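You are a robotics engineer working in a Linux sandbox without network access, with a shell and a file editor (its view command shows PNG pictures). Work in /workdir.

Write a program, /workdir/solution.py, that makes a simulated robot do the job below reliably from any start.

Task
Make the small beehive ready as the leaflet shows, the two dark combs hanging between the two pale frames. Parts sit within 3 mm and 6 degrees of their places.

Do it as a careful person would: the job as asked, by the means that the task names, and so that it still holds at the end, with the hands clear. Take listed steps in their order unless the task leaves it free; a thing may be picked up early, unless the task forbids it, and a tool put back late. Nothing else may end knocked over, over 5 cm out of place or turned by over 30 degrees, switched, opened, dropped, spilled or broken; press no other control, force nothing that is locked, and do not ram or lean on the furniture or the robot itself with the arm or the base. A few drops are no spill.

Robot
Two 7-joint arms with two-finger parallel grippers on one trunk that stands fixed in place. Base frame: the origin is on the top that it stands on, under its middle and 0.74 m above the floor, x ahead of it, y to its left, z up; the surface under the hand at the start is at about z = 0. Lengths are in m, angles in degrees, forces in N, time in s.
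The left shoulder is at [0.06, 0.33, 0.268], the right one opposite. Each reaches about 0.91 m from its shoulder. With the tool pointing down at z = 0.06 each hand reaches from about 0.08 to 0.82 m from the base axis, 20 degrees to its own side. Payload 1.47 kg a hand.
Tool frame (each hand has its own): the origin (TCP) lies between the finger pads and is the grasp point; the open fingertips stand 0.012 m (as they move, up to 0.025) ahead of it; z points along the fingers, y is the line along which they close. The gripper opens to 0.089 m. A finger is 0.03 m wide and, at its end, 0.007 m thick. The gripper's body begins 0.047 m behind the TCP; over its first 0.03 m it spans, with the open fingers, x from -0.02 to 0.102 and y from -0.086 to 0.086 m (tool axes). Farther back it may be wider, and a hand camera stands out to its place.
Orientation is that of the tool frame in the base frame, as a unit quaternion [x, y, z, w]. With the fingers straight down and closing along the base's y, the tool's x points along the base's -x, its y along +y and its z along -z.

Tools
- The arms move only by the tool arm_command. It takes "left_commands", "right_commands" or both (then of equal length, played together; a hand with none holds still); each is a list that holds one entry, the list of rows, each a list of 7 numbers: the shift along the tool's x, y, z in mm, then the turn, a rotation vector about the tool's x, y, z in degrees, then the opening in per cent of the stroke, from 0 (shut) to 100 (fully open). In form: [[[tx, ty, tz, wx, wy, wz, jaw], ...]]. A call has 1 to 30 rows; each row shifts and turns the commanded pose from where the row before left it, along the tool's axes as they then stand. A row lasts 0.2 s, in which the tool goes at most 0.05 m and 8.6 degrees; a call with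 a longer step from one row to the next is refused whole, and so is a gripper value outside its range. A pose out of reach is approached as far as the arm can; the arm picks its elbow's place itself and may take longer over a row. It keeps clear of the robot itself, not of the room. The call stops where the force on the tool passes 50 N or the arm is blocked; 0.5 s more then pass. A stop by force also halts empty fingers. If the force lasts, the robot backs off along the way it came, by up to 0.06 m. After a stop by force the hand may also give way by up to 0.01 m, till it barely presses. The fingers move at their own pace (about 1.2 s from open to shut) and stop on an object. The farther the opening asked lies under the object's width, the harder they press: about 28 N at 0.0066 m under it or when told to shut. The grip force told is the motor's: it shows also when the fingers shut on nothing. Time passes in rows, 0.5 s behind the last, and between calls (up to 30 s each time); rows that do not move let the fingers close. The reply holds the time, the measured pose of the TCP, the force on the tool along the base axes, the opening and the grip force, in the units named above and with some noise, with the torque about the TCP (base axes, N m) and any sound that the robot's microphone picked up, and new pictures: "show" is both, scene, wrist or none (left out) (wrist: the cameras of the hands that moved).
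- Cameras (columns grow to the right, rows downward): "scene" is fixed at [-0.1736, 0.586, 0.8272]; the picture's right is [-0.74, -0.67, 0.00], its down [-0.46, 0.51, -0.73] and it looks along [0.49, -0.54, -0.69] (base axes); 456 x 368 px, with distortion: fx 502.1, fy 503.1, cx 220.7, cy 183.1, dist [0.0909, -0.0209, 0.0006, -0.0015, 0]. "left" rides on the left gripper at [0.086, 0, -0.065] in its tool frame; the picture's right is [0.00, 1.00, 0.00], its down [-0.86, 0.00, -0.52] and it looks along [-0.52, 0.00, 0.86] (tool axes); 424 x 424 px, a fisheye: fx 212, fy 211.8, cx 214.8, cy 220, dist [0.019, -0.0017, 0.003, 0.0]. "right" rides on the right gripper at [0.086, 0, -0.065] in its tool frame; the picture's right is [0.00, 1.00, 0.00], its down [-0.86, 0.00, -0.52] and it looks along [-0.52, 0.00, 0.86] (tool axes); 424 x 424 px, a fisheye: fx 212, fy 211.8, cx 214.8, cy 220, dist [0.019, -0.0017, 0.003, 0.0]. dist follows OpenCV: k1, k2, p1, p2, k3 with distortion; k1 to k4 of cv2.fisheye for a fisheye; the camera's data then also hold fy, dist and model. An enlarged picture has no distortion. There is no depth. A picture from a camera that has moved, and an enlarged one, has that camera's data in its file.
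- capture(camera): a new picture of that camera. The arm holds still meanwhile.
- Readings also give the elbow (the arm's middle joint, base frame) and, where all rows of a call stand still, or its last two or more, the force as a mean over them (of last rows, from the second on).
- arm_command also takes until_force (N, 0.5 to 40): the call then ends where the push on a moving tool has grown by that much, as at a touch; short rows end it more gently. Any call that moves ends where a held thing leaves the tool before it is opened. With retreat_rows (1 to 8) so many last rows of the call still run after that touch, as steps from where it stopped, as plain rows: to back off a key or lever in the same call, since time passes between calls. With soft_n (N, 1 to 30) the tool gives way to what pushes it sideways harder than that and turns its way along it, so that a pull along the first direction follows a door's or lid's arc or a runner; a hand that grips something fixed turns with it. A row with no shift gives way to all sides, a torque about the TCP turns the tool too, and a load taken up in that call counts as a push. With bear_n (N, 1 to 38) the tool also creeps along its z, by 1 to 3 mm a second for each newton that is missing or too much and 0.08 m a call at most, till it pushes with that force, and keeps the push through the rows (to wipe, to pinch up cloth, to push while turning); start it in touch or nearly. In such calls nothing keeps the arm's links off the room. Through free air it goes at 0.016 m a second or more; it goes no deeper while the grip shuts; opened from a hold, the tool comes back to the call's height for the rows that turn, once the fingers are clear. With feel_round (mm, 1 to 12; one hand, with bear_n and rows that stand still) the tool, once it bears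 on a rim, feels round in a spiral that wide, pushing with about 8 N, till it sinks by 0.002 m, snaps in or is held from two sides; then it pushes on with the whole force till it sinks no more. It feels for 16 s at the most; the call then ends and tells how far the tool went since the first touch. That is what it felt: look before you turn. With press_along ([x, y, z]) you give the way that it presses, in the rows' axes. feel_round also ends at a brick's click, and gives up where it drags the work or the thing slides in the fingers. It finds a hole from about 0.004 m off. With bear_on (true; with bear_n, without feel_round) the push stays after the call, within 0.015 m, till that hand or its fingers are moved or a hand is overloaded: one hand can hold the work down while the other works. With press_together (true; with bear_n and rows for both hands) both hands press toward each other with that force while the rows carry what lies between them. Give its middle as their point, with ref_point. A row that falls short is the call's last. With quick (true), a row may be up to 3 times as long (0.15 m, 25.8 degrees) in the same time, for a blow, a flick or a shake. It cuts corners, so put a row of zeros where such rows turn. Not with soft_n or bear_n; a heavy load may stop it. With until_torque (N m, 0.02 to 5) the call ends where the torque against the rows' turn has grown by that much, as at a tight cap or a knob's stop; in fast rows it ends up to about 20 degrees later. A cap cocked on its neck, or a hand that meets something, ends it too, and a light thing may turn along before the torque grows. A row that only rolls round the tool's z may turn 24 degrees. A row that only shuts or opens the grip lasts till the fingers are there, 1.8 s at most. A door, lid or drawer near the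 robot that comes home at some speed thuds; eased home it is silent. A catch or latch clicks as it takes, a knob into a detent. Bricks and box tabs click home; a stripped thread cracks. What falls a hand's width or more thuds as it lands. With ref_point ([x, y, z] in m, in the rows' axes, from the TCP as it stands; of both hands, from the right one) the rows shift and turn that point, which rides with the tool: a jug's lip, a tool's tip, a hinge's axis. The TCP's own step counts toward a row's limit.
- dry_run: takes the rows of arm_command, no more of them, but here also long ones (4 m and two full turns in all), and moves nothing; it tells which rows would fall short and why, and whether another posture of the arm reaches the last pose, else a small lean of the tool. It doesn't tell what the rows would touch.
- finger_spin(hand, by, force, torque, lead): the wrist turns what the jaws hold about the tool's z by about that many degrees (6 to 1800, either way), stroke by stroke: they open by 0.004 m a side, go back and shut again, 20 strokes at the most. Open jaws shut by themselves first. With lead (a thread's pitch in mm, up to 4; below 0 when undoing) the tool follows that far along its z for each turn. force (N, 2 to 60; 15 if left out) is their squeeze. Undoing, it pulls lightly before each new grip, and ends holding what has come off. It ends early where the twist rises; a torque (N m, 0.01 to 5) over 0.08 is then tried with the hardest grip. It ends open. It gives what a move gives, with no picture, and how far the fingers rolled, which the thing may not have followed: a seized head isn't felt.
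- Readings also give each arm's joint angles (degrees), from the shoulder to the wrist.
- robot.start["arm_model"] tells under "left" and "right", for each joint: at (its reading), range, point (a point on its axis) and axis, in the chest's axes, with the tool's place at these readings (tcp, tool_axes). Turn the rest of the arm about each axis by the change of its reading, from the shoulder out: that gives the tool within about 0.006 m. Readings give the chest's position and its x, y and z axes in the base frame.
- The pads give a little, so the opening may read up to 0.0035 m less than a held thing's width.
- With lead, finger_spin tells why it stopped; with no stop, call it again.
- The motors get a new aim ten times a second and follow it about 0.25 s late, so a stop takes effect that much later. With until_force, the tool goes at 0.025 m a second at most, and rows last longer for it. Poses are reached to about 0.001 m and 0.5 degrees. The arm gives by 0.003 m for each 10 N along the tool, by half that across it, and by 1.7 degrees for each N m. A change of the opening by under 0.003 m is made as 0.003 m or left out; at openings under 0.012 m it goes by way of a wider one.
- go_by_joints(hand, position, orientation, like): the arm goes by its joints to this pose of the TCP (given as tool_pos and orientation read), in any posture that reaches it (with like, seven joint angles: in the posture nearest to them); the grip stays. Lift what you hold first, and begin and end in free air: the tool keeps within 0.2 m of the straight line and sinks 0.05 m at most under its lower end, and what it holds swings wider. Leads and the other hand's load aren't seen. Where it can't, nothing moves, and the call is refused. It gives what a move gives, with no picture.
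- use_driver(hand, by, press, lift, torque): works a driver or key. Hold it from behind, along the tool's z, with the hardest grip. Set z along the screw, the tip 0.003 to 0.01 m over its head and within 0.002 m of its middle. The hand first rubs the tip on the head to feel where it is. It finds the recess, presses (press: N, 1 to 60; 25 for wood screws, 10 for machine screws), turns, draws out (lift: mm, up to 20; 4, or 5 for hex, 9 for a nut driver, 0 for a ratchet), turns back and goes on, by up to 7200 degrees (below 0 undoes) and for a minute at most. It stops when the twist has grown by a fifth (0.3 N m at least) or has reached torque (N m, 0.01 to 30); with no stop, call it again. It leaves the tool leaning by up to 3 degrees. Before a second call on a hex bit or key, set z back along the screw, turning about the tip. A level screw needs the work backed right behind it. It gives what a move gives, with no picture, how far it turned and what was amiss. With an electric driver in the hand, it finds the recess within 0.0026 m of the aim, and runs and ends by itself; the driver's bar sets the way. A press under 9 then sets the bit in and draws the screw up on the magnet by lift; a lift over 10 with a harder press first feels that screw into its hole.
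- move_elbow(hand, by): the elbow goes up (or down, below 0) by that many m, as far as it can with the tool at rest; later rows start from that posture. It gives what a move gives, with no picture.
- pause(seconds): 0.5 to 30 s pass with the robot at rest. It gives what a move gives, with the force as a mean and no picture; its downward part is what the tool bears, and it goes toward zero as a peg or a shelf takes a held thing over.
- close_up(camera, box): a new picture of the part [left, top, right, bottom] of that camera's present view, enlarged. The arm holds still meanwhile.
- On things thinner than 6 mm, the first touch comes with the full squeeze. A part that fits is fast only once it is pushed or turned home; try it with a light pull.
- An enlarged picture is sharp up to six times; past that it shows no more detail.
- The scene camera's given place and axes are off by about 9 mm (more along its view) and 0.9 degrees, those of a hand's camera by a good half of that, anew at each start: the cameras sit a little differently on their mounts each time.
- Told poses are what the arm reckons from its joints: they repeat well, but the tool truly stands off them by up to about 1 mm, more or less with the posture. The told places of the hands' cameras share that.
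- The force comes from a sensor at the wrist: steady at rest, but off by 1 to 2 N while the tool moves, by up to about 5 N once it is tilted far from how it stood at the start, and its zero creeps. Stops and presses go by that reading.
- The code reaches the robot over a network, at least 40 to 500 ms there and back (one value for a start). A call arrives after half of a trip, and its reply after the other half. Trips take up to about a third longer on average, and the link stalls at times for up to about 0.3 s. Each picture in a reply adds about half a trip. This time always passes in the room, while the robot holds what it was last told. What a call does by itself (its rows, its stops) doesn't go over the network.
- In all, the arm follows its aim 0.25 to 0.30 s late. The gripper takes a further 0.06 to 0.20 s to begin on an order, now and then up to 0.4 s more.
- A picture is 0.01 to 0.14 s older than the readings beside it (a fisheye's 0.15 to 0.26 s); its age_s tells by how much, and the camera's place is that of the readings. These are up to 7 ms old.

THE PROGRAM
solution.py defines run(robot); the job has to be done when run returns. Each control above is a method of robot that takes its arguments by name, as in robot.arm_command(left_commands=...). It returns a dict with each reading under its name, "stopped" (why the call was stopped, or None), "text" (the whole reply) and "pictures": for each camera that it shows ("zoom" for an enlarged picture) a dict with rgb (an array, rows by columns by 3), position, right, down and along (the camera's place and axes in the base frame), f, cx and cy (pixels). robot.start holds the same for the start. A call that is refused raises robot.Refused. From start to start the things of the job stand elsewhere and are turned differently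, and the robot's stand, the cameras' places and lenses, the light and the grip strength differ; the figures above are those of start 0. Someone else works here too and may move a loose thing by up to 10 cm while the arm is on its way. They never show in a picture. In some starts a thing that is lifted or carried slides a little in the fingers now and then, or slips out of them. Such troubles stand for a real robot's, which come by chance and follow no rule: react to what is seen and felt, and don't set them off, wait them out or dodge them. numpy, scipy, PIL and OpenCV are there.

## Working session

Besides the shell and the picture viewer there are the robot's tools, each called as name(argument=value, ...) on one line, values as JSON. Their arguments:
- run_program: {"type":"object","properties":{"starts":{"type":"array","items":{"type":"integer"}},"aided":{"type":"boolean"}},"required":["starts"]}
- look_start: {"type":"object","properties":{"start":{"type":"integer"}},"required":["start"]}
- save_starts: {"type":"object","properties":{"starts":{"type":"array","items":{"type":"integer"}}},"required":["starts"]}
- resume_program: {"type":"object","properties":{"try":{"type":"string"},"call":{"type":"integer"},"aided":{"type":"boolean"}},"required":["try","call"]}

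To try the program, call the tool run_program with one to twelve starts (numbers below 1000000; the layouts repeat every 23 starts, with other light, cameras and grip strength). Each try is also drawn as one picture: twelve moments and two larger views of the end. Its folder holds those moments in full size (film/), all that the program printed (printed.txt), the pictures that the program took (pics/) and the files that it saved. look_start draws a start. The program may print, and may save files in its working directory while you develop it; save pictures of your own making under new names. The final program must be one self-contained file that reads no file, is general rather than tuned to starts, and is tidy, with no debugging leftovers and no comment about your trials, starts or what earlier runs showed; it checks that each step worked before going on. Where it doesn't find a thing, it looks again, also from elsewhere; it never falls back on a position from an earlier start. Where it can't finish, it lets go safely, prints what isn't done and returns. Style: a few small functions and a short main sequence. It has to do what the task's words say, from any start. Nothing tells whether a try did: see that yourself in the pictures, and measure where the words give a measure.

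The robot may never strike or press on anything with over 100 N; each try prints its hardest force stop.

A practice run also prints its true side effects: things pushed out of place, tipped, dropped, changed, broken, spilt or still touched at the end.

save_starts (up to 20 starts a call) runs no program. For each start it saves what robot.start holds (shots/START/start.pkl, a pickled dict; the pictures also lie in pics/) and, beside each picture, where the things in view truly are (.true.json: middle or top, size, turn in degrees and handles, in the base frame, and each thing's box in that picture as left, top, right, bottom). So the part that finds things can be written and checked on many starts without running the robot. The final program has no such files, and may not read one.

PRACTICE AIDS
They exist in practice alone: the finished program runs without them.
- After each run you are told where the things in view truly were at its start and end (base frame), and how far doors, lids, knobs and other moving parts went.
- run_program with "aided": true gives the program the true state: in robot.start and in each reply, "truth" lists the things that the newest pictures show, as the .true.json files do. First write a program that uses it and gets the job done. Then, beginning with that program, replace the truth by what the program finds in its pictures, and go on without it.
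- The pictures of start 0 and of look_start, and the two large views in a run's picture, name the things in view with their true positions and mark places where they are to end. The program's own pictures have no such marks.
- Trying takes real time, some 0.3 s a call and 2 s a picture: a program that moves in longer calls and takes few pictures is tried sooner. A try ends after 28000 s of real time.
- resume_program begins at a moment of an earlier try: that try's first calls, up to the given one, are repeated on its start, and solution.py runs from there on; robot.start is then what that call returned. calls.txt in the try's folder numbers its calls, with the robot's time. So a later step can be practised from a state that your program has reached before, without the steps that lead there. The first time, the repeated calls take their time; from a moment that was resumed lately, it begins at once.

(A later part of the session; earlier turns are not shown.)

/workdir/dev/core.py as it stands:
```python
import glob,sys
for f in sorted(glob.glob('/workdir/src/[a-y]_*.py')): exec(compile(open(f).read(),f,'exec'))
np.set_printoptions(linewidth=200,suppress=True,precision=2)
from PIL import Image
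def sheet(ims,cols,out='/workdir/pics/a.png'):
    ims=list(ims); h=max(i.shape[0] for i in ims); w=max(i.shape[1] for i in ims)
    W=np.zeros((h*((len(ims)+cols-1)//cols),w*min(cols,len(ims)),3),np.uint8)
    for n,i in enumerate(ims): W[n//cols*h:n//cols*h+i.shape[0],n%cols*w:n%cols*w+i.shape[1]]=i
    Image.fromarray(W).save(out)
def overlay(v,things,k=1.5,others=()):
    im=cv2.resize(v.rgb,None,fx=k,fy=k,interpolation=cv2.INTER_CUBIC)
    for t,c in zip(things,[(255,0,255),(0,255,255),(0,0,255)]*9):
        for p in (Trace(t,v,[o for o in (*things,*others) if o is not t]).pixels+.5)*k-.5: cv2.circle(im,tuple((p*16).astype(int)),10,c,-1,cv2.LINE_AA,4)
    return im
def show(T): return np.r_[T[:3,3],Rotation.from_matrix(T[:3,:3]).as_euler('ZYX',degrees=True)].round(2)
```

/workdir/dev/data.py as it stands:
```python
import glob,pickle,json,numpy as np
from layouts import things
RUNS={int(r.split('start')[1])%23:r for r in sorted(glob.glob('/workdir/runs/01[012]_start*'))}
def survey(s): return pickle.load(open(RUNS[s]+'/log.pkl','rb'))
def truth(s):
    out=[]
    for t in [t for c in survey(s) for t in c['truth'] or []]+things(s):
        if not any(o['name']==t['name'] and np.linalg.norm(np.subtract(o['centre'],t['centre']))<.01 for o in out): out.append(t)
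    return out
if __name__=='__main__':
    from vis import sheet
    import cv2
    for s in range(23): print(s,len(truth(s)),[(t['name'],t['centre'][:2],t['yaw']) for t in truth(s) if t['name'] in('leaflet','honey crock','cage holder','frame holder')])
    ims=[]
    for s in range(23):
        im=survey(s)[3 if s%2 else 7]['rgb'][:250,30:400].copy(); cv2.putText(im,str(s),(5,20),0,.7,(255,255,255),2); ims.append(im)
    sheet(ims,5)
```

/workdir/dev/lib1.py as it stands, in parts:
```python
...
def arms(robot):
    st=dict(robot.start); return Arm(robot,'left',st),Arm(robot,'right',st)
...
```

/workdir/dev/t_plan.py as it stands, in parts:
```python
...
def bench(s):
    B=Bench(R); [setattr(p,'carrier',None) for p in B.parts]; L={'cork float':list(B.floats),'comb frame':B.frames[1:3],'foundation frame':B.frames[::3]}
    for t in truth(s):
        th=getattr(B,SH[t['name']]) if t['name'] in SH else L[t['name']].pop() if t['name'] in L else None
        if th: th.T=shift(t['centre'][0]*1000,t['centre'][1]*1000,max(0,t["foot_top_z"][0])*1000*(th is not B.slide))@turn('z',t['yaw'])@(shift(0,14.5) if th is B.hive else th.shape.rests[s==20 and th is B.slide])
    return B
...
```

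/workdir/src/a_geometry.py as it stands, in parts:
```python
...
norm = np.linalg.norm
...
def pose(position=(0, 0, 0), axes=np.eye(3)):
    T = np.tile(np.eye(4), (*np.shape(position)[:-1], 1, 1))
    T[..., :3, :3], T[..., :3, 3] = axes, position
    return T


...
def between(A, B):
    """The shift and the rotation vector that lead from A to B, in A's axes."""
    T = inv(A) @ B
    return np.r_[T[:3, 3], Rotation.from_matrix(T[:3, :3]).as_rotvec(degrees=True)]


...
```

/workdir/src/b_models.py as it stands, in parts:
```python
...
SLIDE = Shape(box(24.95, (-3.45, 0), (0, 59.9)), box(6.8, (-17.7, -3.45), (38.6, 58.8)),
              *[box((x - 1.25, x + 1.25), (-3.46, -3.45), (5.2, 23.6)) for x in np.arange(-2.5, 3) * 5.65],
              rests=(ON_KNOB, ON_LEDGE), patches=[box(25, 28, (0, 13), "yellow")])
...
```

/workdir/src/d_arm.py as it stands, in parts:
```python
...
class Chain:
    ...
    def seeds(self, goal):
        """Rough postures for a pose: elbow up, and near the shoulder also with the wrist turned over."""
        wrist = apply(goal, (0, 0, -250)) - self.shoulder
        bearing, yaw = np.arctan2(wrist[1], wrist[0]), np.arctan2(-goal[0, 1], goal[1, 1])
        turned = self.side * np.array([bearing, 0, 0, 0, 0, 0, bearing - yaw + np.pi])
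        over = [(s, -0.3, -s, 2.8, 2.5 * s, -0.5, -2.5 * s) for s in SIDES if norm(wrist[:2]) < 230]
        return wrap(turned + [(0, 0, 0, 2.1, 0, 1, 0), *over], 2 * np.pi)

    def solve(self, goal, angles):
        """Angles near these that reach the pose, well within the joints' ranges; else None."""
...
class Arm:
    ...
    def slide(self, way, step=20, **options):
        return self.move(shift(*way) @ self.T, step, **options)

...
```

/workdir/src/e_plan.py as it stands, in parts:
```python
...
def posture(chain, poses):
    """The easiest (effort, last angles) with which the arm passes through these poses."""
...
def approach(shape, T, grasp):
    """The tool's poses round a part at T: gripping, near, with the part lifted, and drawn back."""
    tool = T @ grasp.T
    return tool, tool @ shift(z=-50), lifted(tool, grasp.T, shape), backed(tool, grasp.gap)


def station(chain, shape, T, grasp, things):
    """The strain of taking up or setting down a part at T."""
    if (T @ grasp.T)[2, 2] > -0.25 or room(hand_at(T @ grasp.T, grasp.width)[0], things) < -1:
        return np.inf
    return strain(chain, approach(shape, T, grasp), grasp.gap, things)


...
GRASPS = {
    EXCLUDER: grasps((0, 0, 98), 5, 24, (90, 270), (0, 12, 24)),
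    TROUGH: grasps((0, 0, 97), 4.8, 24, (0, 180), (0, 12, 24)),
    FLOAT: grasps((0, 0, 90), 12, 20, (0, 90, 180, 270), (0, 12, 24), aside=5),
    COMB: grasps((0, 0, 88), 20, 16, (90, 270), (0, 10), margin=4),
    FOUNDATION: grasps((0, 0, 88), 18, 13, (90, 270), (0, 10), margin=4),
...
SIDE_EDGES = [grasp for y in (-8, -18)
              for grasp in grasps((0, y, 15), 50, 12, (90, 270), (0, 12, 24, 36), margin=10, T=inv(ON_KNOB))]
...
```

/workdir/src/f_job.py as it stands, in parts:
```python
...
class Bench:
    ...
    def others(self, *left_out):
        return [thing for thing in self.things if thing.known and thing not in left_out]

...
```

run_program(starts=[52,53,63,20,68,21], aided=true)

```text
start 52: the program ran to its end; ended at 3330 s after 1087 calls; force stops 0; side effects: none; picture: runs/030_start52/film.png
truly, at the start (base frame, m): hive box middle [0.217, 0.088, 0.06], turned -103.0 degrees; foundation frame middle [0.291, 0.305, 0.062], turned -92.0 degrees; comb frame middle [0.294, 0.385, 0.062], turned -92.0 degrees; comb frame middle [0.29, 0.265, 0.062], turned -92.0 degrees; foundation frame middle [0.293, 0.345, 0.062], turned -92.0 degrees; queen excluder middle [0.295, 0.433, 0.061], turned -92.0 degrees; entrance slide middle [0.183, 0.403, 0.005], turned 57.0 degrees; feeder trough middle [0.209, 0.593, 0.049], turned 175.0 degrees; cork float middle [0.419, 0.119, 0.045], turned -28.0 degrees; cork float middle [0.35, 0.534, 0.045], turned -101.0 degrees; crown board middle [0.291, -0.19, 0.012], turned -91.0 degrees; queen cage middle [0.266, -0.419, 0.027], turned -60.0 degrees; feed bung middle [0.113, -0.133, 0.01], turned 141.0 degrees; hive roof middle [0.453, -0.215, 0.029], turned 90.0 degrees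; frame holder middle [0.293, 0.365, 0.051], turned -92.0 degrees; leaflet middle [0.665, 0.116, 0.133], turned -91.0 degrees
truly, at the end (base frame, m): hive box middle [0.217, 0.088, 0.06], turned -103.0 degrees; foundation frame middle [0.291, 0.305, 0.062], turned -92.0 degrees; comb frame middle [0.294, 0.385, 0.062], turned -92.0 degrees; comb frame middle [0.29, 0.265, 0.062], turned -92.0 degrees; foundation frame middle [0.293, 0.345, 0.062], turned -92.0 degrees; queen excluder middle [0.295, 0.433, 0.061], turned -92.0 degrees; entrance slide middle [0.183, 0.401, 0.005], turned 57.0 degrees; feeder trough middle [0.209, 0.593, 0.049], turned 175.0 degrees; cork float middle [0.419, 0.119, 0.045], turned -28.0 degrees; cork float middle [0.35, 0.534, 0.045], turned -101.0 degrees; crown board middle [0.291, -0.19, 0.012], turned -91.0 degrees; queen cage middle [0.266, -0.419, 0.027], turned -60.0 degrees; feed bung middle [0.113, -0.133, 0.01], turned 141.0 degrees; hive roof middle [0.453, -0.215, 0.029], turned 90.0 degrees; cherry jar middle [0.265, -1.04, 0.041], turned -10.0 degrees
entrance slide: no arm can take it
entrance slide: no arm can take it
entrance slide: no arm can take it
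entrance slide: no arm can take it
entrance slide: no arm can take it
entrance slide: no arm can take it
entrance slide: no arm can take it
entrance slide: no arm can take it
Stopped: no arm can take it. Not done: entrance slide

start 53: the program ran to its end; ended at 855 s after 429 calls; force stops 0; side effects: none; picture: runs/030_start53/film.png
truly, at the start (base frame, m): hive box middle [0.314, 0.2, 0.06], turned -164.0 degrees; foundation frame middle [0.28, 0.42, 0.062], turned -90.0 degrees; comb frame middle [0.28, 0.5, 0.062], turned -90.0 degrees; comb frame middle [0.28, 0.38, 0.062], turned -90.0 degrees; foundation frame middle [0.28, 0.46, 0.062], turned -90.0 degrees; queen excluder middle [0.28, 0.548, 0.061], turned -90.0 degrees; entrance slide middle [0.174, 0.472, 0.005], turned -176.0 degrees; feeder trough middle [0.412, 0.416, 0.049], turned -11.0 degrees; cork float middle [0.484, 0.596, 0.045], turned 93.0 degrees; cork float middle [0.502, 0.367, 0.045], turned -124.0 degrees; crown board middle [0.271, -0.065, 0.012], turned -91.0 degrees; queen cage middle [0.054, 0.079, 0.027], turned -138.0 degrees; feed bung middle [0.365, -0.347, 0.01], turned -174.0 degrees; hive roof middle [0.47, -0.11, 0.029], turned -103.0 degrees; frame holder middle [0.28, 0.48, 0.051], turned -90.0 degrees
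truly, at the end (base frame, m): hive box middle [0.314, 0.2, 0.06], turned -164.0 degrees; foundation frame middle [0.28, 0.42, 0.062], turned -90.0 degrees; comb frame middle [0.28, 0.5, 0.062], turned -90.0 degrees; comb frame middle [0.28, 0.38, 0.062], turned -90.0 degrees; foundation frame middle [0.28, 0.46, 0.062], turned -90.0 degrees; queen excluder middle [0.28, 0.548, 0.061], turned -90.0 degrees; entrance slide middle [0.511, 0.09, 0.005], turned 90.0 degrees; feeder trough middle [0.412, 0.416, 0.049], turned -11.0 degrees; cork float middle [0.484, 0.596, 0.045], turned 93.0 degrees; cork float middle [0.502, 0.367, 0.045], turned -124.0 degrees; crown board middle [0.271, -0.065, 0.012], turned -91.0 degrees; queen cage middle [0.054, 0.079, 0.027], turned -138.0 degrees; feed bung middle [0.365, -0.347, 0.01], turned -174.0 degrees; hive roof middle [0.47, -0.11, 0.029], turned -103.0 degrees; cherry jar middle [0.265, -0.94, 0.041], turned -10.0 degrees; boiler thermometer middle [0.39, -0.98, 0.102], turned -90.0 degrees
entrance slide: the right arm can't reach there
entrance slide: the right arm can't reach there
entrance slide: the right arm can't reach there
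entrance slide: the right arm can't reach there
entrance slide: the right arm can't reach there
entrance slide: the right arm can't reach there
entrance slide: the right arm can't reach there
entrance slide: the right arm can't reach there
Stopped: the right arm can't reach there. Not done: entrance slide

start 63: the program ran to its end; ended at 1250 s after 518 calls; force stops 0; side effects: none; picture: runs/030_start63/film.png
truly, at the start (base frame, m): hive box middle [0.226, -0.253, 0.06], turned -90.0 degrees; foundation frame middle [0.171, -0.035, 0.062], turned -74.0 degrees; comb frame middle [0.149, 0.042, 0.062], turned -74.0 degrees; comb frame middle [0.182, -0.073, 0.062], turned -74.0 degrees; foundation frame middle [0.16, 0.003, 0.062], turned -74.0 degrees; queen excluder middle [0.135, 0.088, 0.061], turned -74.0 degrees; entrance slide middle [0.137, 0.183, 0.005], turned -138.0 degrees; feeder trough middle [0.445, -0.258, 0.049], turned 126.0 degrees; cork float middle [0.41, -0.085, 0.045], turned -148.0 degrees; cork float middle [0.319, 0.093, 0.045], turned 50.0 degrees; crown board middle [0.173, -0.48, 0.012], turned -172.0 degrees; queen cage middle [0.155, -0.616, 0.027], turned -17.0 degrees; feed bung middle [0.264, -0.767, 0.01], turned -128.0 degrees; hive roof middle [0.42, -0.596, 0.029], turned 84.0 degrees; leaflet middle [0.621, -0.192, 0.133], turned -92.0 degrees; frame holder middle [0.154, 0.023, 0.051], turned -74.0 degrees
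truly, at the end (base frame, m): hive box middle [0.226, -0.253, 0.06], turned -90.0 degrees; foundation frame middle [0.171, -0.035, 0.062], turned -74.0 degrees; comb frame middle [0.149, 0.042, 0.062], turned -74.0 degrees; comb frame middle [0.182, -0.073, 0.062], turned -74.0 degrees; foundation frame middle [0.16, 0.003, 0.062], turned -74.0 degrees; queen excluder middle [0.135, 0.088, 0.061], turned -74.0 degrees; entrance slide middle [0.163, -0.213, 0.042], turned -91.0 degrees; feeder trough middle [0.445, -0.258, 0.049], turned 126.0 degrees; cork float middle [0.41, -0.085, 0.045], turned -148.0 degrees; cork float middle [0.319, 0.093, 0.045], turned 50.0 degrees; crown board middle [0.173, -0.48, 0.012], turned -172.0 degrees; queen cage middle [0.155, -0.616, 0.027], turned -17.0 degrees; feed bung middle [0.264, -0.767, 0.01], turned -128.0 degrees; hive roof middle [0.42, -0.596, 0.029], turned 84.0 degrees; cage holder middle [0.232, -0.695, 0.025], turned -90.0 degrees
entrance slide: the fingers met something
entrance slide: the fingers met something
entrance slide: the fingers met something
entrance slide: the fingers met something
entrance slide: the fingers met something

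start 20: the program ran to its end; ended at 267 s after 136 calls; force stops 0; side effects: none; picture: runs/030_start20/film.png
truly, at the start (base frame, m): hive box middle [0.22, -0.161, 0.06], turned -171.0 degrees; foundation frame middle [0.303, 0.045, 0.062], turned -83.0 degrees; comb frame middle [0.294, 0.124, 0.062], turned -83.0 degrees; comb frame middle [0.308, 0.005, 0.062], turned -83.0 degrees; foundation frame middle [0.298, 0.085, 0.062], turned -83.0 degrees; queen excluder middle [0.288, 0.172, 0.061], turned -83.0 degrees; entrance slide middle [0.229, 0.199, 0.008], turned -62.0 degrees; feeder trough middle [0.47, -0.007, 0.049], turned -32.0 degrees; cork float middle [0.425, 0.126, 0.045], turned -76.0 degrees; cork float middle [0.157, 0.04, 0.045], turned 88.0 degrees; crown board middle [0.286, -0.408, 0.012], turned -86.0 degrees; queen cage middle [0.384, -0.701, 0.027], turned 141.0 degrees; feed bung middle [0.097, -0.522, 0.01], turned 66.0 degrees; hive roof middle [0.51, -0.51, 0.029], turned -97.0 degrees; frame holder middle [0.296, 0.104, 0.051], turned -83.0 degrees; leaflet middle [0.668, -0.105, 0.133], turned -87.0 degrees
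truly, at the end (base frame, m): hive box middle [0.22, -0.161, 0.06], turned -171.0 degrees; foundation frame middle [0.303, 0.045, 0.062], turned -83.0 degrees; comb frame middle [0.294, 0.124, 0.062], turned -83.0 degrees; comb frame middle [0.308, 0.005, 0.062], turned -83.0 degrees; foundation frame middle [0.298, 0.085, 0.062], turned -83.0 degrees; queen excluder middle [0.288, 0.172, 0.061], turned -83.0 degrees; entrance slide middle [0.25, -0.092, 0.042], turned -171.0 degrees; feeder trough middle [0.47, -0.007, 0.049], turned -32.0 degrees; cork float middle [0.425, 0.126, 0.045], turned -76.0 degrees; cork float middle [0.157, 0.04, 0.045], turned 88.0 degrees; crown board middle [0.286, -0.408, 0.012], turned -86.0 degrees; queen cage middle [0.384, -0.701, 0.027], turned 141.0 degrees; feed bung middle [0.097, -0.522, 0.01], turned 66.0 degrees; hive roof middle [0.51, -0.51, 0.029], turned -97.0 degrees; cage holder middle [0.282, -0.645, 0.025], turned -90.0 degrees

start 68: the program ran to its end; ended at 3239 s after 1046 calls; force stops 0; side effects: none; picture: runs/030_start68/film.png
truly, at the start (base frame, m): hive box middle [0.311, 0.199, 0.06], turned -88.0 degrees; foundation frame middle [0.228, 0.454, 0.062], turned -117.0 degrees; comb frame middle [0.265, 0.526, 0.062], turned -117.0 degrees; comb frame middle [0.21, 0.419, 0.062], turned -117.0 degrees; foundation frame middle [0.247, 0.49, 0.062], turned -117.0 degrees; queen excluder middle [0.287, 0.568, 0.061], turned -117.0 degrees; entrance slide middle [0.185, 0.267, 0.005], turned 90.0 degrees; feeder trough middle [0.458, 0.456, 0.049], turned -97.0 degrees; cork float middle [0.489, 0.239, 0.045], turned -170.0 degrees; cork float middle [0.448, 0.568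, 0.045], turned 162.0 degrees; crown board middle [0.192, -0.053, 0.012], turned -173.0 degrees; queen cage middle [0.374, -0.17, 0.027], turned 141.0 degrees; feed bung middle [0.286, -0.172, 0.01], turned 52.0 degrees; hive roof middle [0.508, -0.114, 0.029], turned 87.0 degrees; cage holder middle [0.282, -0.245, 0.025], turned -90.0 degrees; frame holder middle [0.256, 0.508, 0.051], turned -117.0 degrees
truly, at the end (base frame, m): hive box middle [0.311, 0.199, 0.06], turned -88.0 degrees; foundation frame middle [0.228, 0.454, 0.062], turned -117.0 degrees; comb frame middle [0.265, 0.526, 0.062], turned -117.0 degrees; comb frame middle [0.21, 0.419, 0.062], turned -117.0 degrees; foundation frame middle [0.247, 0.49, 0.062], turned -117.0 degrees; queen excluder middle [0.287, 0.568, 0.061], turned -117.0 degrees; entrance slide middle [0.181, 0.272, 0.005], turned 96.0 degrees; feeder trough middle [0.458, 0.456, 0.049], turned -97.0 degrees; cork float middle [0.489, 0.239, 0.045], turned -170.0 degrees; cork float middle [0.448, 0.568, 0.045], turned 162.0 degrees; crown board middle [0.192, -0.053, 0.012], turned -173.0 degrees; queen cage middle [0.374, -0.17, 0.027], turned 141.0 degrees; feed bung middle [0.286, -0.172, 0.01], turned 52.0 degrees; hive roof middle [0.508, -0.114, 0.029], turned 87.0 degrees; cherry jar middle [0.265, -0.94, 0.041], turned -10.0 degrees; boiler thermometer middle [0.39, -0.98, 0.102], turned -90.0 degrees
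entrance slide: no arm can take it
entrance slide: no arm can take it
entrance slide: no arm can take it
entrance slide: no arm can take it
entrance slide: no arm can take it
entrance slide: no arm can take it
entrance slide: no arm can take it
entrance slide: no arm can take it
Stopped: no arm can take it. Not done: entrance slide

start 21: the program ran to its end; ended at 607 s after 233 calls; force stops 0; side effects: hive slide on the floor; picture: runs/030_start21/film.png
truly, at the start (base frame, m): hive box middle [0.343, 0.213, 0.06], turned 161.0 degrees; foundation frame middle [0.366, 0.464, 0.062], turned -86.0 degrees; comb frame middle [0.361, 0.544, 0.062], turned -86.0 degrees; comb frame middle [0.369, 0.424, 0.062], turned -86.0 degrees; foundation frame middle [0.364, 0.504, 0.062], turned -86.0 degrees; queen excluder middle [0.358, 0.591, 0.061], turned -86.0 degrees; entrance slide middle [0.51, 0.545, 0.005], turned 154.0 degrees; feeder trough middle [0.586, 0.61, 0.049], turned -94.0 degrees; cork float middle [0.251, 0.443, 0.045], turned 13.0 degrees; cork float middle [0.158, 0.529, 0.045], turned -177.0 degrees; crown board middle [0.208, -0.071, 0.012], turned 171.0 degrees; queen cage middle [0.391, -0.307, 0.027], turned 13.0 degrees; feed bung middle [0.196, -0.322, 0.01], turned 150.0 degrees; hive roof middle [0.476, -0.089, 0.029], turned -84.0 degrees; leaflet middle [0.681, 0.302, 0.133], turned -84.0 degrees
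truly, at the end (base frame, m): hive box middle [0.343, 0.213, 0.06], turned 161.0 degrees; foundation frame middle [0.366, 0.464, 0.062], turned -86.0 degrees; comb frame middle [0.361, 0.544, 0.062], turned -86.0 degrees; comb frame middle [0.369, 0.424, 0.062], turned -86.0 degrees; foundation frame middle [0.364, 0.504, 0.062], turned -86.0 degrees; queen excluder middle [0.358, 0.591, 0.061], turned -86.0 degrees; entrance slide middle [-0.259, 0.252, -0.735], turned 132.0 degrees; feeder trough middle [0.586, 0.61, 0.049], turned -94.0 degrees; cork float middle [0.251, 0.443, 0.045], turned 13.0 degrees; cork float middle [0.158, 0.529, 0.045], turned -177.0 degrees; crown board middle [0.208, -0.071, 0.012], turned 171.0 degrees; queen cage middle [0.391, -0.307, 0.027], turned 13.0 degrees; feed bung middle [0.196, -0.322, 0.01], turned 150.0 degrees; hive roof middle [0.476, -0.089, 0.029], turned -84.0 degrees; cherry jar middle [0.265, -0.94, 0.041], turned -10.0 degrees; boiler thermometer middle [0.39, -0.98, 0.102], turned -90.0 degrees
entrance slide: the right arm has no free way
entrance slide: the right arm has no free way
entrance slide: the right arm has no free way
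entrance slide: the right arm has no free way
entrance slide: the right arm has no free way
entrance slide: it slipped out of the fingers
entrance slide: it is not to be seen
entrance slide: it is not to be seen
Stopped: it is not to be seen. Not done: entrance slide
```

```bash
cd /workdir/dev; ./lg 30 52 95 215 'fit#[0-9]+\*? [a-z ]+ \[[0-9, ]+\] share|find| go ' | head -40; echo; python3 ev.py 30 53 63 20 21 | cut -c1-170 | awk '/^---/{n=0} n++<14'
```

```text
 100.5 ===== entrance slide [158. 419.7 2.9 57.6 0. 71.]
 100.5 -- drag entrance slide
 132.9 l ar 1 [233.2 99.4 279.9 43.8 0.1 179.8] gap 0.0 F [0.2 0.4 0.] 
 142.3 l ar 9 [182.7 406.9 53.8 -60.2 -40.1 -179.9] gap 0.0 F [1.1 0.6 0.4] 
 144.5 l ar 12 3 [182.6 407. 43. -60.3 -40. -179.7] gap 0.0 F [0.7 0.8 0.7] STOP row 7 (left hand): touch
 149.4 l ar 21 [133.2 492.2 27.8 -60.2 -40.4 -179.9] gap 0.0 F [1.6 -2.6 5.4] 
 150.7 l ar 3 [132.9 493.5 39.3 -60. -40. 180.] gap 0.0 F [0.4 0.6 0.1] 
 153.4 l ar 10 [72.2 597.2 183.6 -60. -40. 180.] gap 0.0 F [0.5 0.4 -0.2] 
 155.5 l ar 1 [72.3 597.3 183.3 -60. -40. 180.] gap 88.8 F [0.5 0.6 -0.2] 
 175.2 hunt fit#18 entrance slide [18, 19, 20] near [134. 490. 4.] share 0.76 (array([185., 403., 4.]), 'tilt 71') true ([0.183, 0.403, 0.00
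 175.2 -- drag entrance slide
 207.6 l ar 1 [120.1 493.6 280.5 165.1 0.1 180.] gap 0.0 F [0.1 0.4 0.] 

--- 53 end 855
  104 slide -- drag entrance slide
  162 MOVED entrance slide [-6.  7.  0.] -13 since 104
  171 slide hunt fit#18 entrance slide [18, 19, 20] near [124. 559. 3.] share 0.72 (array([168., 479., 5.]), 'tilt 71') true ([0.168, 0.479, 0.005], 71)
  171 slide -- drag entrance slide
  229 MOVED entrance slide [-9. 11.  0.] -6 since 171
  238 slide hunt fit#19 entrance slide [21, 22, 23] near [118. 566. 5.] share 0.72 (array([159., 490., 4.]), 'tilt 71') true ([0.159, 0.49, 0.005], 71)
  238 slide -- drag entrance slide
  298 MOVED entrance slide [-11.  16.   0.] -9 since 238
  307 slide hunt fit#20 entrance slide [24, 25, 26] near [109. 577. 4.] share 0.74 (array([148., 506., 4.]), 'tilt 71') true ([0.148, 0.506, 0.005], 71)
  307 slide -- hand_over entrance slide left pinch(w50 c41) right grasp(w14 c10)
  307 slide -- pick left entrance slide pinch(w50 c41)
  404 slide TROUBLE the right arm can't reach there
  826 slide -- put_aside right
--- 63 end 1250
   96 slide -- drag entrance slide
  167 slide hunt fit#18 entrance slide [18, 19, 20] near [233. 210. 3.] share 0.70 (array([136., 184., 5.]), 'tilt 71') true ([0.136, 0.183, 0.005], 71)
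  167 slide -- relay entrance slide
  167 slide -- pick left entrance slide pinch(w20 c33)
  208 slide TROUBLE the fingers met something
  259 slide hunt fit#72 entrance slide [27, 32, 26, 25, 31] near [136. 183. 2.] share 0.82 (array([136., 185., 4.]), 'tilt 70') true ([0.136, 0.183, 0.005], 71)
  303 slide hunt fit#73 entrance slide [33, 34, 35] near [137. 185. 4.] share 0.69 (array([135., 184., 4.]), 'tilt 72') true ([0.136, 0.183, 0.005], 71)
  303 slide -- drag entrance slide
  366 slide hunt fit#74 entrance slide [36, 37, 38] near [232. 210. 4.] share 0.76 (array([134., 184., 4.]), 'tilt 70') true ([0.136, 0.183, 0.005], 71)
  366 slide -- drag entrance slide
  430 slide hunt fit#75 entrance slide [39, 40, 41] near [231. 210. 4.] share 0.74 (array([134., 184., 4.]), 'tilt 71') true ([0.135, 0.184, 0.005], 71)
  430 slide -- relay entrance slide
  430 slide -- pick left entrance slide pinch(w20 c33)
--- 20 end 267
  113 slide -- hand_over entrance slide left pinch(w60 c43) right grasp(w14 c0)
  113 slide -- pick left entrance slide pinch(w60 c43)
--- 21 end 607
  110 slide -- relay entrance slide
  188 MOVED entrance slide [-201. -485.    0.] -180 since 151
  198 slide hunt fit#27 entrance slide [20, 21, 22] near [310. 60. 5.] share 0.74 (array([310., 59., 4.]), 'tilt 70') true ([0.309, 0.06, 0.005], 71)
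  198 slide -- hand_over entrance slide right side(w50 c24) left grasp(w14 c0)
  266 slide TROUBLE the right arm has no free way
  270 slide -- put_aside right
  270 slide TROUBLE the right arm has no free way
  274 slide -- put_aside right
  274 slide TROUBLE the right arm has no free way
  277 slide -- put_aside right
  277 slide TROUBLE the right arm has no free way
  280 slide -- put_aside right
  280 slide TROUBLE the right arm has no free way
```

```bash
cd /workdir/dev; W=170 ./lg 30 21 198 330 'fit#[0-9]+\*? [a-z ]+ \[[0-9, ]+\] shareX|find' | grep -v "fit#[0-9]* " | head -50;  echo; W=170 ./lg 30 53 340 420 'find' | grep -v "fit#[0-9]* " | tail -22
```

```text
 231.0 l go 0 [468.8 455.3 347.1 26.6 0.2 179.6] gap 60.5 F [-0.2 -0.1 0.1] [-17 -10 0 108 0 82 9] 
 234.0 l go 0 [149.7 799.5 400.2 -0.1 -0.2 -179.9] gap 60.5 F [-0.1 0.1 -0.1] [-59 2 -20 87 1 92 -80] 
 235.9 r ar 1 [150.5 -800.1 400.2 -0. 0.1 179.7] gap 59.9 F [0.3 -0.1 -0.1] 
 237.6 r go 0 [150.7 -800.6 490.6 0. 0. 179.7] gap 59.9 F [-0.2 -0.1 0.1] [-69 11 -12 59 2 110 -81] 
 240.4 r go 0 [527.8 -470.7 218.6 26.3 -6.2 -168.3] gap 59.9 F [0. -0.4 0.2] [-88 22 74 109 -9 68 -38] 
 243.0 r go 0 [271.7 -14.9 180.7 64.5 -23.4 179.2] gap 59.9 F [-0.2 -0.1 0.1] [-102 31 154 160 -21 26 6] 
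 244.3 fit#28* entrance slide [23] share 0.76 d [-1.1 0.7 0.5 0.8 0.3 0.1] at [322.3 88.1 3.4 -25.9 0. 71.] 
 248.2 r ar 7 [294.5 30.3 65.6 64.2 -23.8 -179.9] gap 59.9 F [-0.3 -0.5 0.4] 
 249.5 fit#29* entrance slide [24] share 0.84 d [-0.2 0.1 0.1 0.1 -0. -0.] at [322.1 88.1 3.5 -25.9 0.1 71.1] 
 249.5 fit#31* entrance slide [24] share 0.82 d [-0.3 0. -0.1 0.4 0.6 -0.2] at [322.1 88.1 3.3 -26.1 0.8 71.1] 
 249.5 fit#33* entrance slide [23, 24] share 0.79 d [0.1 0. 0.1 -0.2 0.2 -0.] at [322.2 88.2 3.6 -25.9 0.1 71.1] 
 249.5 fit#35* entrance slide [23, 24] share 0.76 d [0.1 -0. 0.1 -0.2 0.4 -0.] at [322.2 88.1 3.5 -26. 0.3 71.] 
 251.6 r ar 1 [296.6 36.5 51.7 63.9 -24.2 -179.7] gap 59.9 F [-0.5 -0.2 0.3] 
 252.7 r ar 1 [296.3 34.7 51.6 63.9 -24.2 -179.7] gap 59.9 F [-0.2 -0.3 0.] 
 253.8 r ar 1 [297.3 35.9 51.6 63.9 -24.2 -179.7] gap 59.9 F [-0.3 -0.3 0.2] 
 256.5 r ar 9 4 [302. 44.4 29.4 63.9 -24.2 -179.7] gap 59.9 F [-0.4 -0.3 0.3] 
 258.7 r ar 1 [301.9 44.3 29.5 63.9 -24.2 -179.7] gap 50.0 F [-0.3 -0.2 0.5] 
 260.8 r ar 6 [301.7 44.3 52.9 64. -24.2 -179.8] gap 50.0 F [-0.2 -0.5 -0.2] 
 264.6 r ar 11 [301.6 45.1 183.8 64. -24.2 -179.9] gap 50.0 F [-0.4 -0.3 0.2] 
 266.0 fit#37* entrance slide [25] share 0.85 d [0.2 -0.6 -0.1 0.2 0.1 -0.1] at [322.1 88.7 157.8 -26. 0.1 71.2] 
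 266.0 fit#39* entrance slide [25] share 0.91 d [0.5 -0.6 -0.7 0.1 1.6 -0.2] at [322.2 88.6 158.3 -26.1 0.2 72.6] 
 266.0 TROUBLE the right arm has no free way
 268.9 r ar 6 [301.6 45.2 207.7 63.9 -24.2 -179.7] gap 50.0 F [-0.4 -0.3 -0.1] 
 270.0 r ar 1 [301.7 45.1 208.1 63.9 -24.2 -179.7] gap 50.0 F [-0.3 -0.3 -0.2] 
 270.0 -- put_aside right
 270.0 TROUBLE the right arm has no free way
 272.3 r ar 6 [301.8 44.9 232.7 63.9 -24.2 -179.7] gap 50.0 F [-0.2 -0.2 0.6] 
 273.5 r ar 1 [301.9 44.9 233.2 63.9 -24.2 -179.7] gap 50.0 F [-0.2 -0.3 0.] 
 273.5 -- put_aside right
 273.5 TROUBLE the right arm has no free way
 275.7 r ar 6 [301.6 44.6 256.7 63.9 -24.2 -179.7] gap 50.0 F [-0.6 -0.4 -0.1] 
 276.8 r ar 1 [301.5 44.5 257.2 64. -24.2 -179.8] gap 50.0 F [-0.4 -0.6 0.3] 
 276.8 -- put_aside right
 276.8 TROUBLE the right arm has no free way
 279.1 r ar 6 [302. 44.2 281.5 64. -24.1 -179.7] gap 50.0 F [0. -0.3 0.] 
 280.2 r ar 1 [302. 44. 282.4 64. -24.2 -179.8] gap 50.0 F [-0.4 0. -0.1] 
 280.2 -- put_aside right
 280.2 TROUBLE the right arm has no free way
 282.4 r ar 6 [301.7 43.9 306. 64. -24.2 -179.8] gap 50.0 F [-0.3 -0.4 0.1] 
 283.5 r ar 1 [301.8 44. 306.8 64. -24.2 -179.8] gap 50.0 F [-0.3 -0.5 0.] 
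 283.5 -- put_aside right
 285.2 r go 0 [301.2 44.3 396.3 63.9 -24.3 -179.6] gap 50.0 F [0.1 -0.1 -0.1] [-45 51 131 118 -48 78 29] 
 287.8 r go 0 [461.1 -323.9 211.1 -8.5 17.6 158.7] gap 50.0 F [0.1 0.3 -0.1] [-48 12 62 112 -23 88 27] 
 289.4 SLIP entrance slide by [-22.6 -8.8 966.6] tilt 117 dyaw -55 z -674
 289.4 r go 0 [442.9 -431.5 254.9 -27.8 13. 163.3] gap 19.7 F [0.4 -9.1 3.6] [-58 -1 49 112 -10 86 20] STOP stopped (right hand): the held thing left the tool heard: thud
 289.4 TROUBLE it slipped out of the fingers
 291.1 r ar 1 [443.1 -419.6 249.8 -26.3 13.5 163.7] gap 25.9 F [0.3 0.5 0.1] 
 293.2 r ar 6 [462.6 -410.2 306.1 -26.3 13.5 163.7] gap 25.9 F [0.1 0.2 -0.2] 
 296.3 r go 0 [149.7 -800. 399. -0.1 -0.1 -179.8] gap 25.9 F [-0.1 -0.2 0.1] [-88 2 10 86 0 92 -79] 
 298.6 l go 0 [189.4 670.7 399.6 0. -0.1 180.] gap 60.5 F [-0.1 0.1 -0.1] [-68 -20 -1 109 0 91 -69] 

 385.3 r go 0 [379.7 -82.3 349.2 -90. 39.3 -179.9] gap 20.1 F [1.7 2.8 0.5] [19 -28 0 134 41 66 95] 
 386.6 fit#34* entrance slide [30] share 0.73 d [-0.9 2.2 -0.2 -0.7 0. -0.1] at [379.1 30.8 247.6 -0.2 -0.1 38.6] 
 388.5 r ar 3 [378.6 -53.8 319.3 -89.9 38.5 -180.] gap 20.1 F [1.6 2.6 0.4] 
 389.7 fit#35* entrance slide [31] share 0.70 d [0.1 0.4 0.2 -0.1 0.1 -0.2] at [379.2 31.2 247.8 -0.3 0. 38.5] 
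 389.7 fit#37* entrance slide [31] share 0.75 d [0.1 0.6 0.2 -0.1 -0.1 -0.1] at [379.2 31.3 247.7 -0.2 -0.2 38.5] 
 389.7 fit#39* entrance slide [30, 31] share 0.71 d [-0. -0.3 -0.1 0.4 0. 0.] at [379.2 31.1 247.8 -0.3 -0. 38.8] 
 389.7 fit#41* entrance slide [30, 31] share 0.68 d [-0. -1. 0.1 0.4 0. 0.1] at [379.1 30.5 248. -0.2 -0. 38.9] 
 391.8 r ar 1 [378.8 -44.1 306.9 -90.7 38.8 179.6] gap 20.1 F [1.7 2.9 0.6] 
 394.3 r ar 9 4 [378.6 -28.9 287.7 -90.7 38.8 179.6] gap 20.1 F [1.7 2.9 0.5] 
 395.7 r ar 1 [379. -29.1 288. -90.7 39.1 179.9] gap 13.9 F [2.3 2.8 0.6] 
 397.1 l ar 1 [380.2 32.7 271.9 -90.6 -39.3 179.8] gap 60.0 F [-0.6 0. 0.2] 
 398.8 l ar 5 [380.2 47.5 291. -90.6 -39.3 179.8] gap 60.0 F [-0.7 -0.4 0.] 
 400.4 l ar 4 [380.6 86. 337.5 -90.7 -39.4 -179.9] gap 60.0 F [-0.2 -0.1 0.2] 
 402.4 l go 0 [472.6 479.8 370.9 -49.7 -20.2 -178.6] gap 60.0 F [-1. 0.1 -0.1] [-26 -13 -3 110 19 78 -82] 
 404.4 l go 0 [148. 800.1 400.2 0.3 0. 179.9] gap 60.0 F [-0.6 0. 0.1] [-65 2 -15 86 0 92 -80] 
 404.4 TROUBLE the right arm can't reach there
 406.6 r ar 7 [379.4 -29.8 312.3 -90.6 39. 180.] gap 13.9 F [1.8 2.9 0.3] 
 407.5 r ar 1 [379.2 -29.5 313.1 -90.6 39. 180.] gap 13.9 F [1.6 2.9 0.3] 
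 410.3 r go 0 [503.9 -449.2 359.2 -39.8 -1.6 -158.] gap 13.9 F [-0.1 2. 0.8] [-27 -11 2 111 22 74 9] 
 413.1 r go 0 [149.6 -800.2 399.6 -0.1 0.2 -179.9] gap 13.9 F [0.1 0.4 0.] [-67 2 -12 86 0 92 -79] 
 415.4 l go 0 [188.9 670.5 400.1 0. -0.1 179.8] gap 60.0 F [-0.4 0. 0.1] [-69 -20 -1 109 0 92 -69] 
 418.6 l go 0 [370.4 630.4 399.1 -0.1 -0. 179.8] gap 60.0 F [-0.7 0. 0.] [-43 -7 -1 97 0 91 -44] 
```

```bash
cd /workdir/dev; cat > /tmp/t.py <<'E'
from t_plan import *
def P(v): return pose(v[:3],Rotation.from_euler('ZYX',v[3:],degrees=True).as_matrix())
B=bench(21); a=B.arms[1]
T=P([322.3,88.1,3.4,-25.9,0,71]); tool=P([302.,44.4,29.4,63.9,-24.2,-179.7])
g=min(SIDE_EDGES,key=lambda g:norm(between(T@g.T,tool)))
poses=approach(SLIDE,T,g)
for s in a.chain.seeds(poses[0]):
    print('seed',np.degrees(s).round())
    for p in poses:
        s=a.chain.solve(p,s); print(show(p),None if s is None else np.degrees(s).round())
        if s is None: break
print(np.degrees(a.chain.limits).round())
B=bench(7); a=B.arms[1]
for g in GRASPS[SLIDE]:
    G=B.hive.T@B.slide.places[0]
    print(g.cost,station(a.chain,SLIDE,G,g,B.others(B.slide)), show(G@g.T), [None if (q:=posture(a.chain,[p])[1]) is None else np.degrees(q).round() for p in approach(SLIDE,G,g)[::2]])
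E
PYTHONPATH=. python3 /tmp/t.py; grep -n "refus" ../runs/030_start21/log.txt | head -5
```

```text
Traceback (most recent call last):
  File "/tmp/t.py", line 1, in <module>
    from t_plan import *
  File "/workdir/dev/t_plan.py", line 1, in <module>
    from core import *
  File "/workdir/dev/core.py", line 2, in <module>
    for f in sorted(glob.glob('/workdir/src/[a-y]_*.py')): exec(compile(open(f).read(),f,'exec'))
                                                           ~~~~^^^^^^^^^^^^^^^^^^^^^^^^^^^^^^^^^^
  File "/workdir/src/a_geometry.py", line 10, in <module>
    import cv2
ModuleNotFoundError: No module named 'cv2'
```

```bash
cd /workdir/dev; echo '#!/bin/bash
cd /workdir/dev; OMP_NUM_THREADS=1 PYTHONPATH=.:$PYTHONPATH python3 "$@"' > py; chmod +x py; ./py /tmp/t.py
```

```text
seed [ 55.   0.   0. 120.   0.  57.  -9.]
[301.12  44.47  29.42  64.1  -24.   180.  ] [ 40.  15.  16. 153.  -0. -10. -10.]
[292.23  26.18  75.1   64.1  -24.   180.  ] [-16.   4.  72. 157.   2.  -2. -11.]
[301.12  44.47 185.19  64.1  -24.   180.  ] [-106.   15.  161.  149.   -3.   22.   -6.]
[271.81 -15.89 180.13  64.1  -24.   180.  ] [-109.   30.  162.  161.  -11.   24.   -2.]
[[-175.  175.]
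 [-116.  118.]
 [-175.  175.]
 [  -3.  181.]
 [-175.  175.]
 [ -95.  178.]
 [-175.  175.]]
10 14.737963992278154 [331.47 284.18  80.46 106.     0.   180.  ] [array([ 66.,  49.,  -0.,  68.,   0.,  62., -40.]), array([ 66.,  46.,  -0.,  51.,   0.,  83., -40.])]
50 14.705557496125655 [331.47 284.18  80.46 -74.     0.   180.  ] [array([ 66.,  49.,  -0.,  69.,   0.,  62., 140.]), array([ 66.,  46.,  -0.,  52.,   0.,  83., 140.])]
0 inf [ 330.28  288.34   80.08  106.     10.   -180.  ] [array([ 69.,  62.,  -0.,  45.,  -6.,  81., -36.]), None]
40 inf [330.28 288.34  80.08 -74.   -10.   180.  ] [array([ 69.,  62.,  -0.,  45.,  -6.,  81., 144.]), None]
10 inf [329.12 292.38  78.96 106.    20.   180.  ] [None, None]
50 inf [329.12 292.38  78.96 -74.   -20.   180.  ] [None, None]
20 inf [328.03 296.18  77.12 106.    30.   180.  ] [None, None]
60 inf [328.03 296.18  77.12 -74.   -30.   180.  ] [None, None]
```

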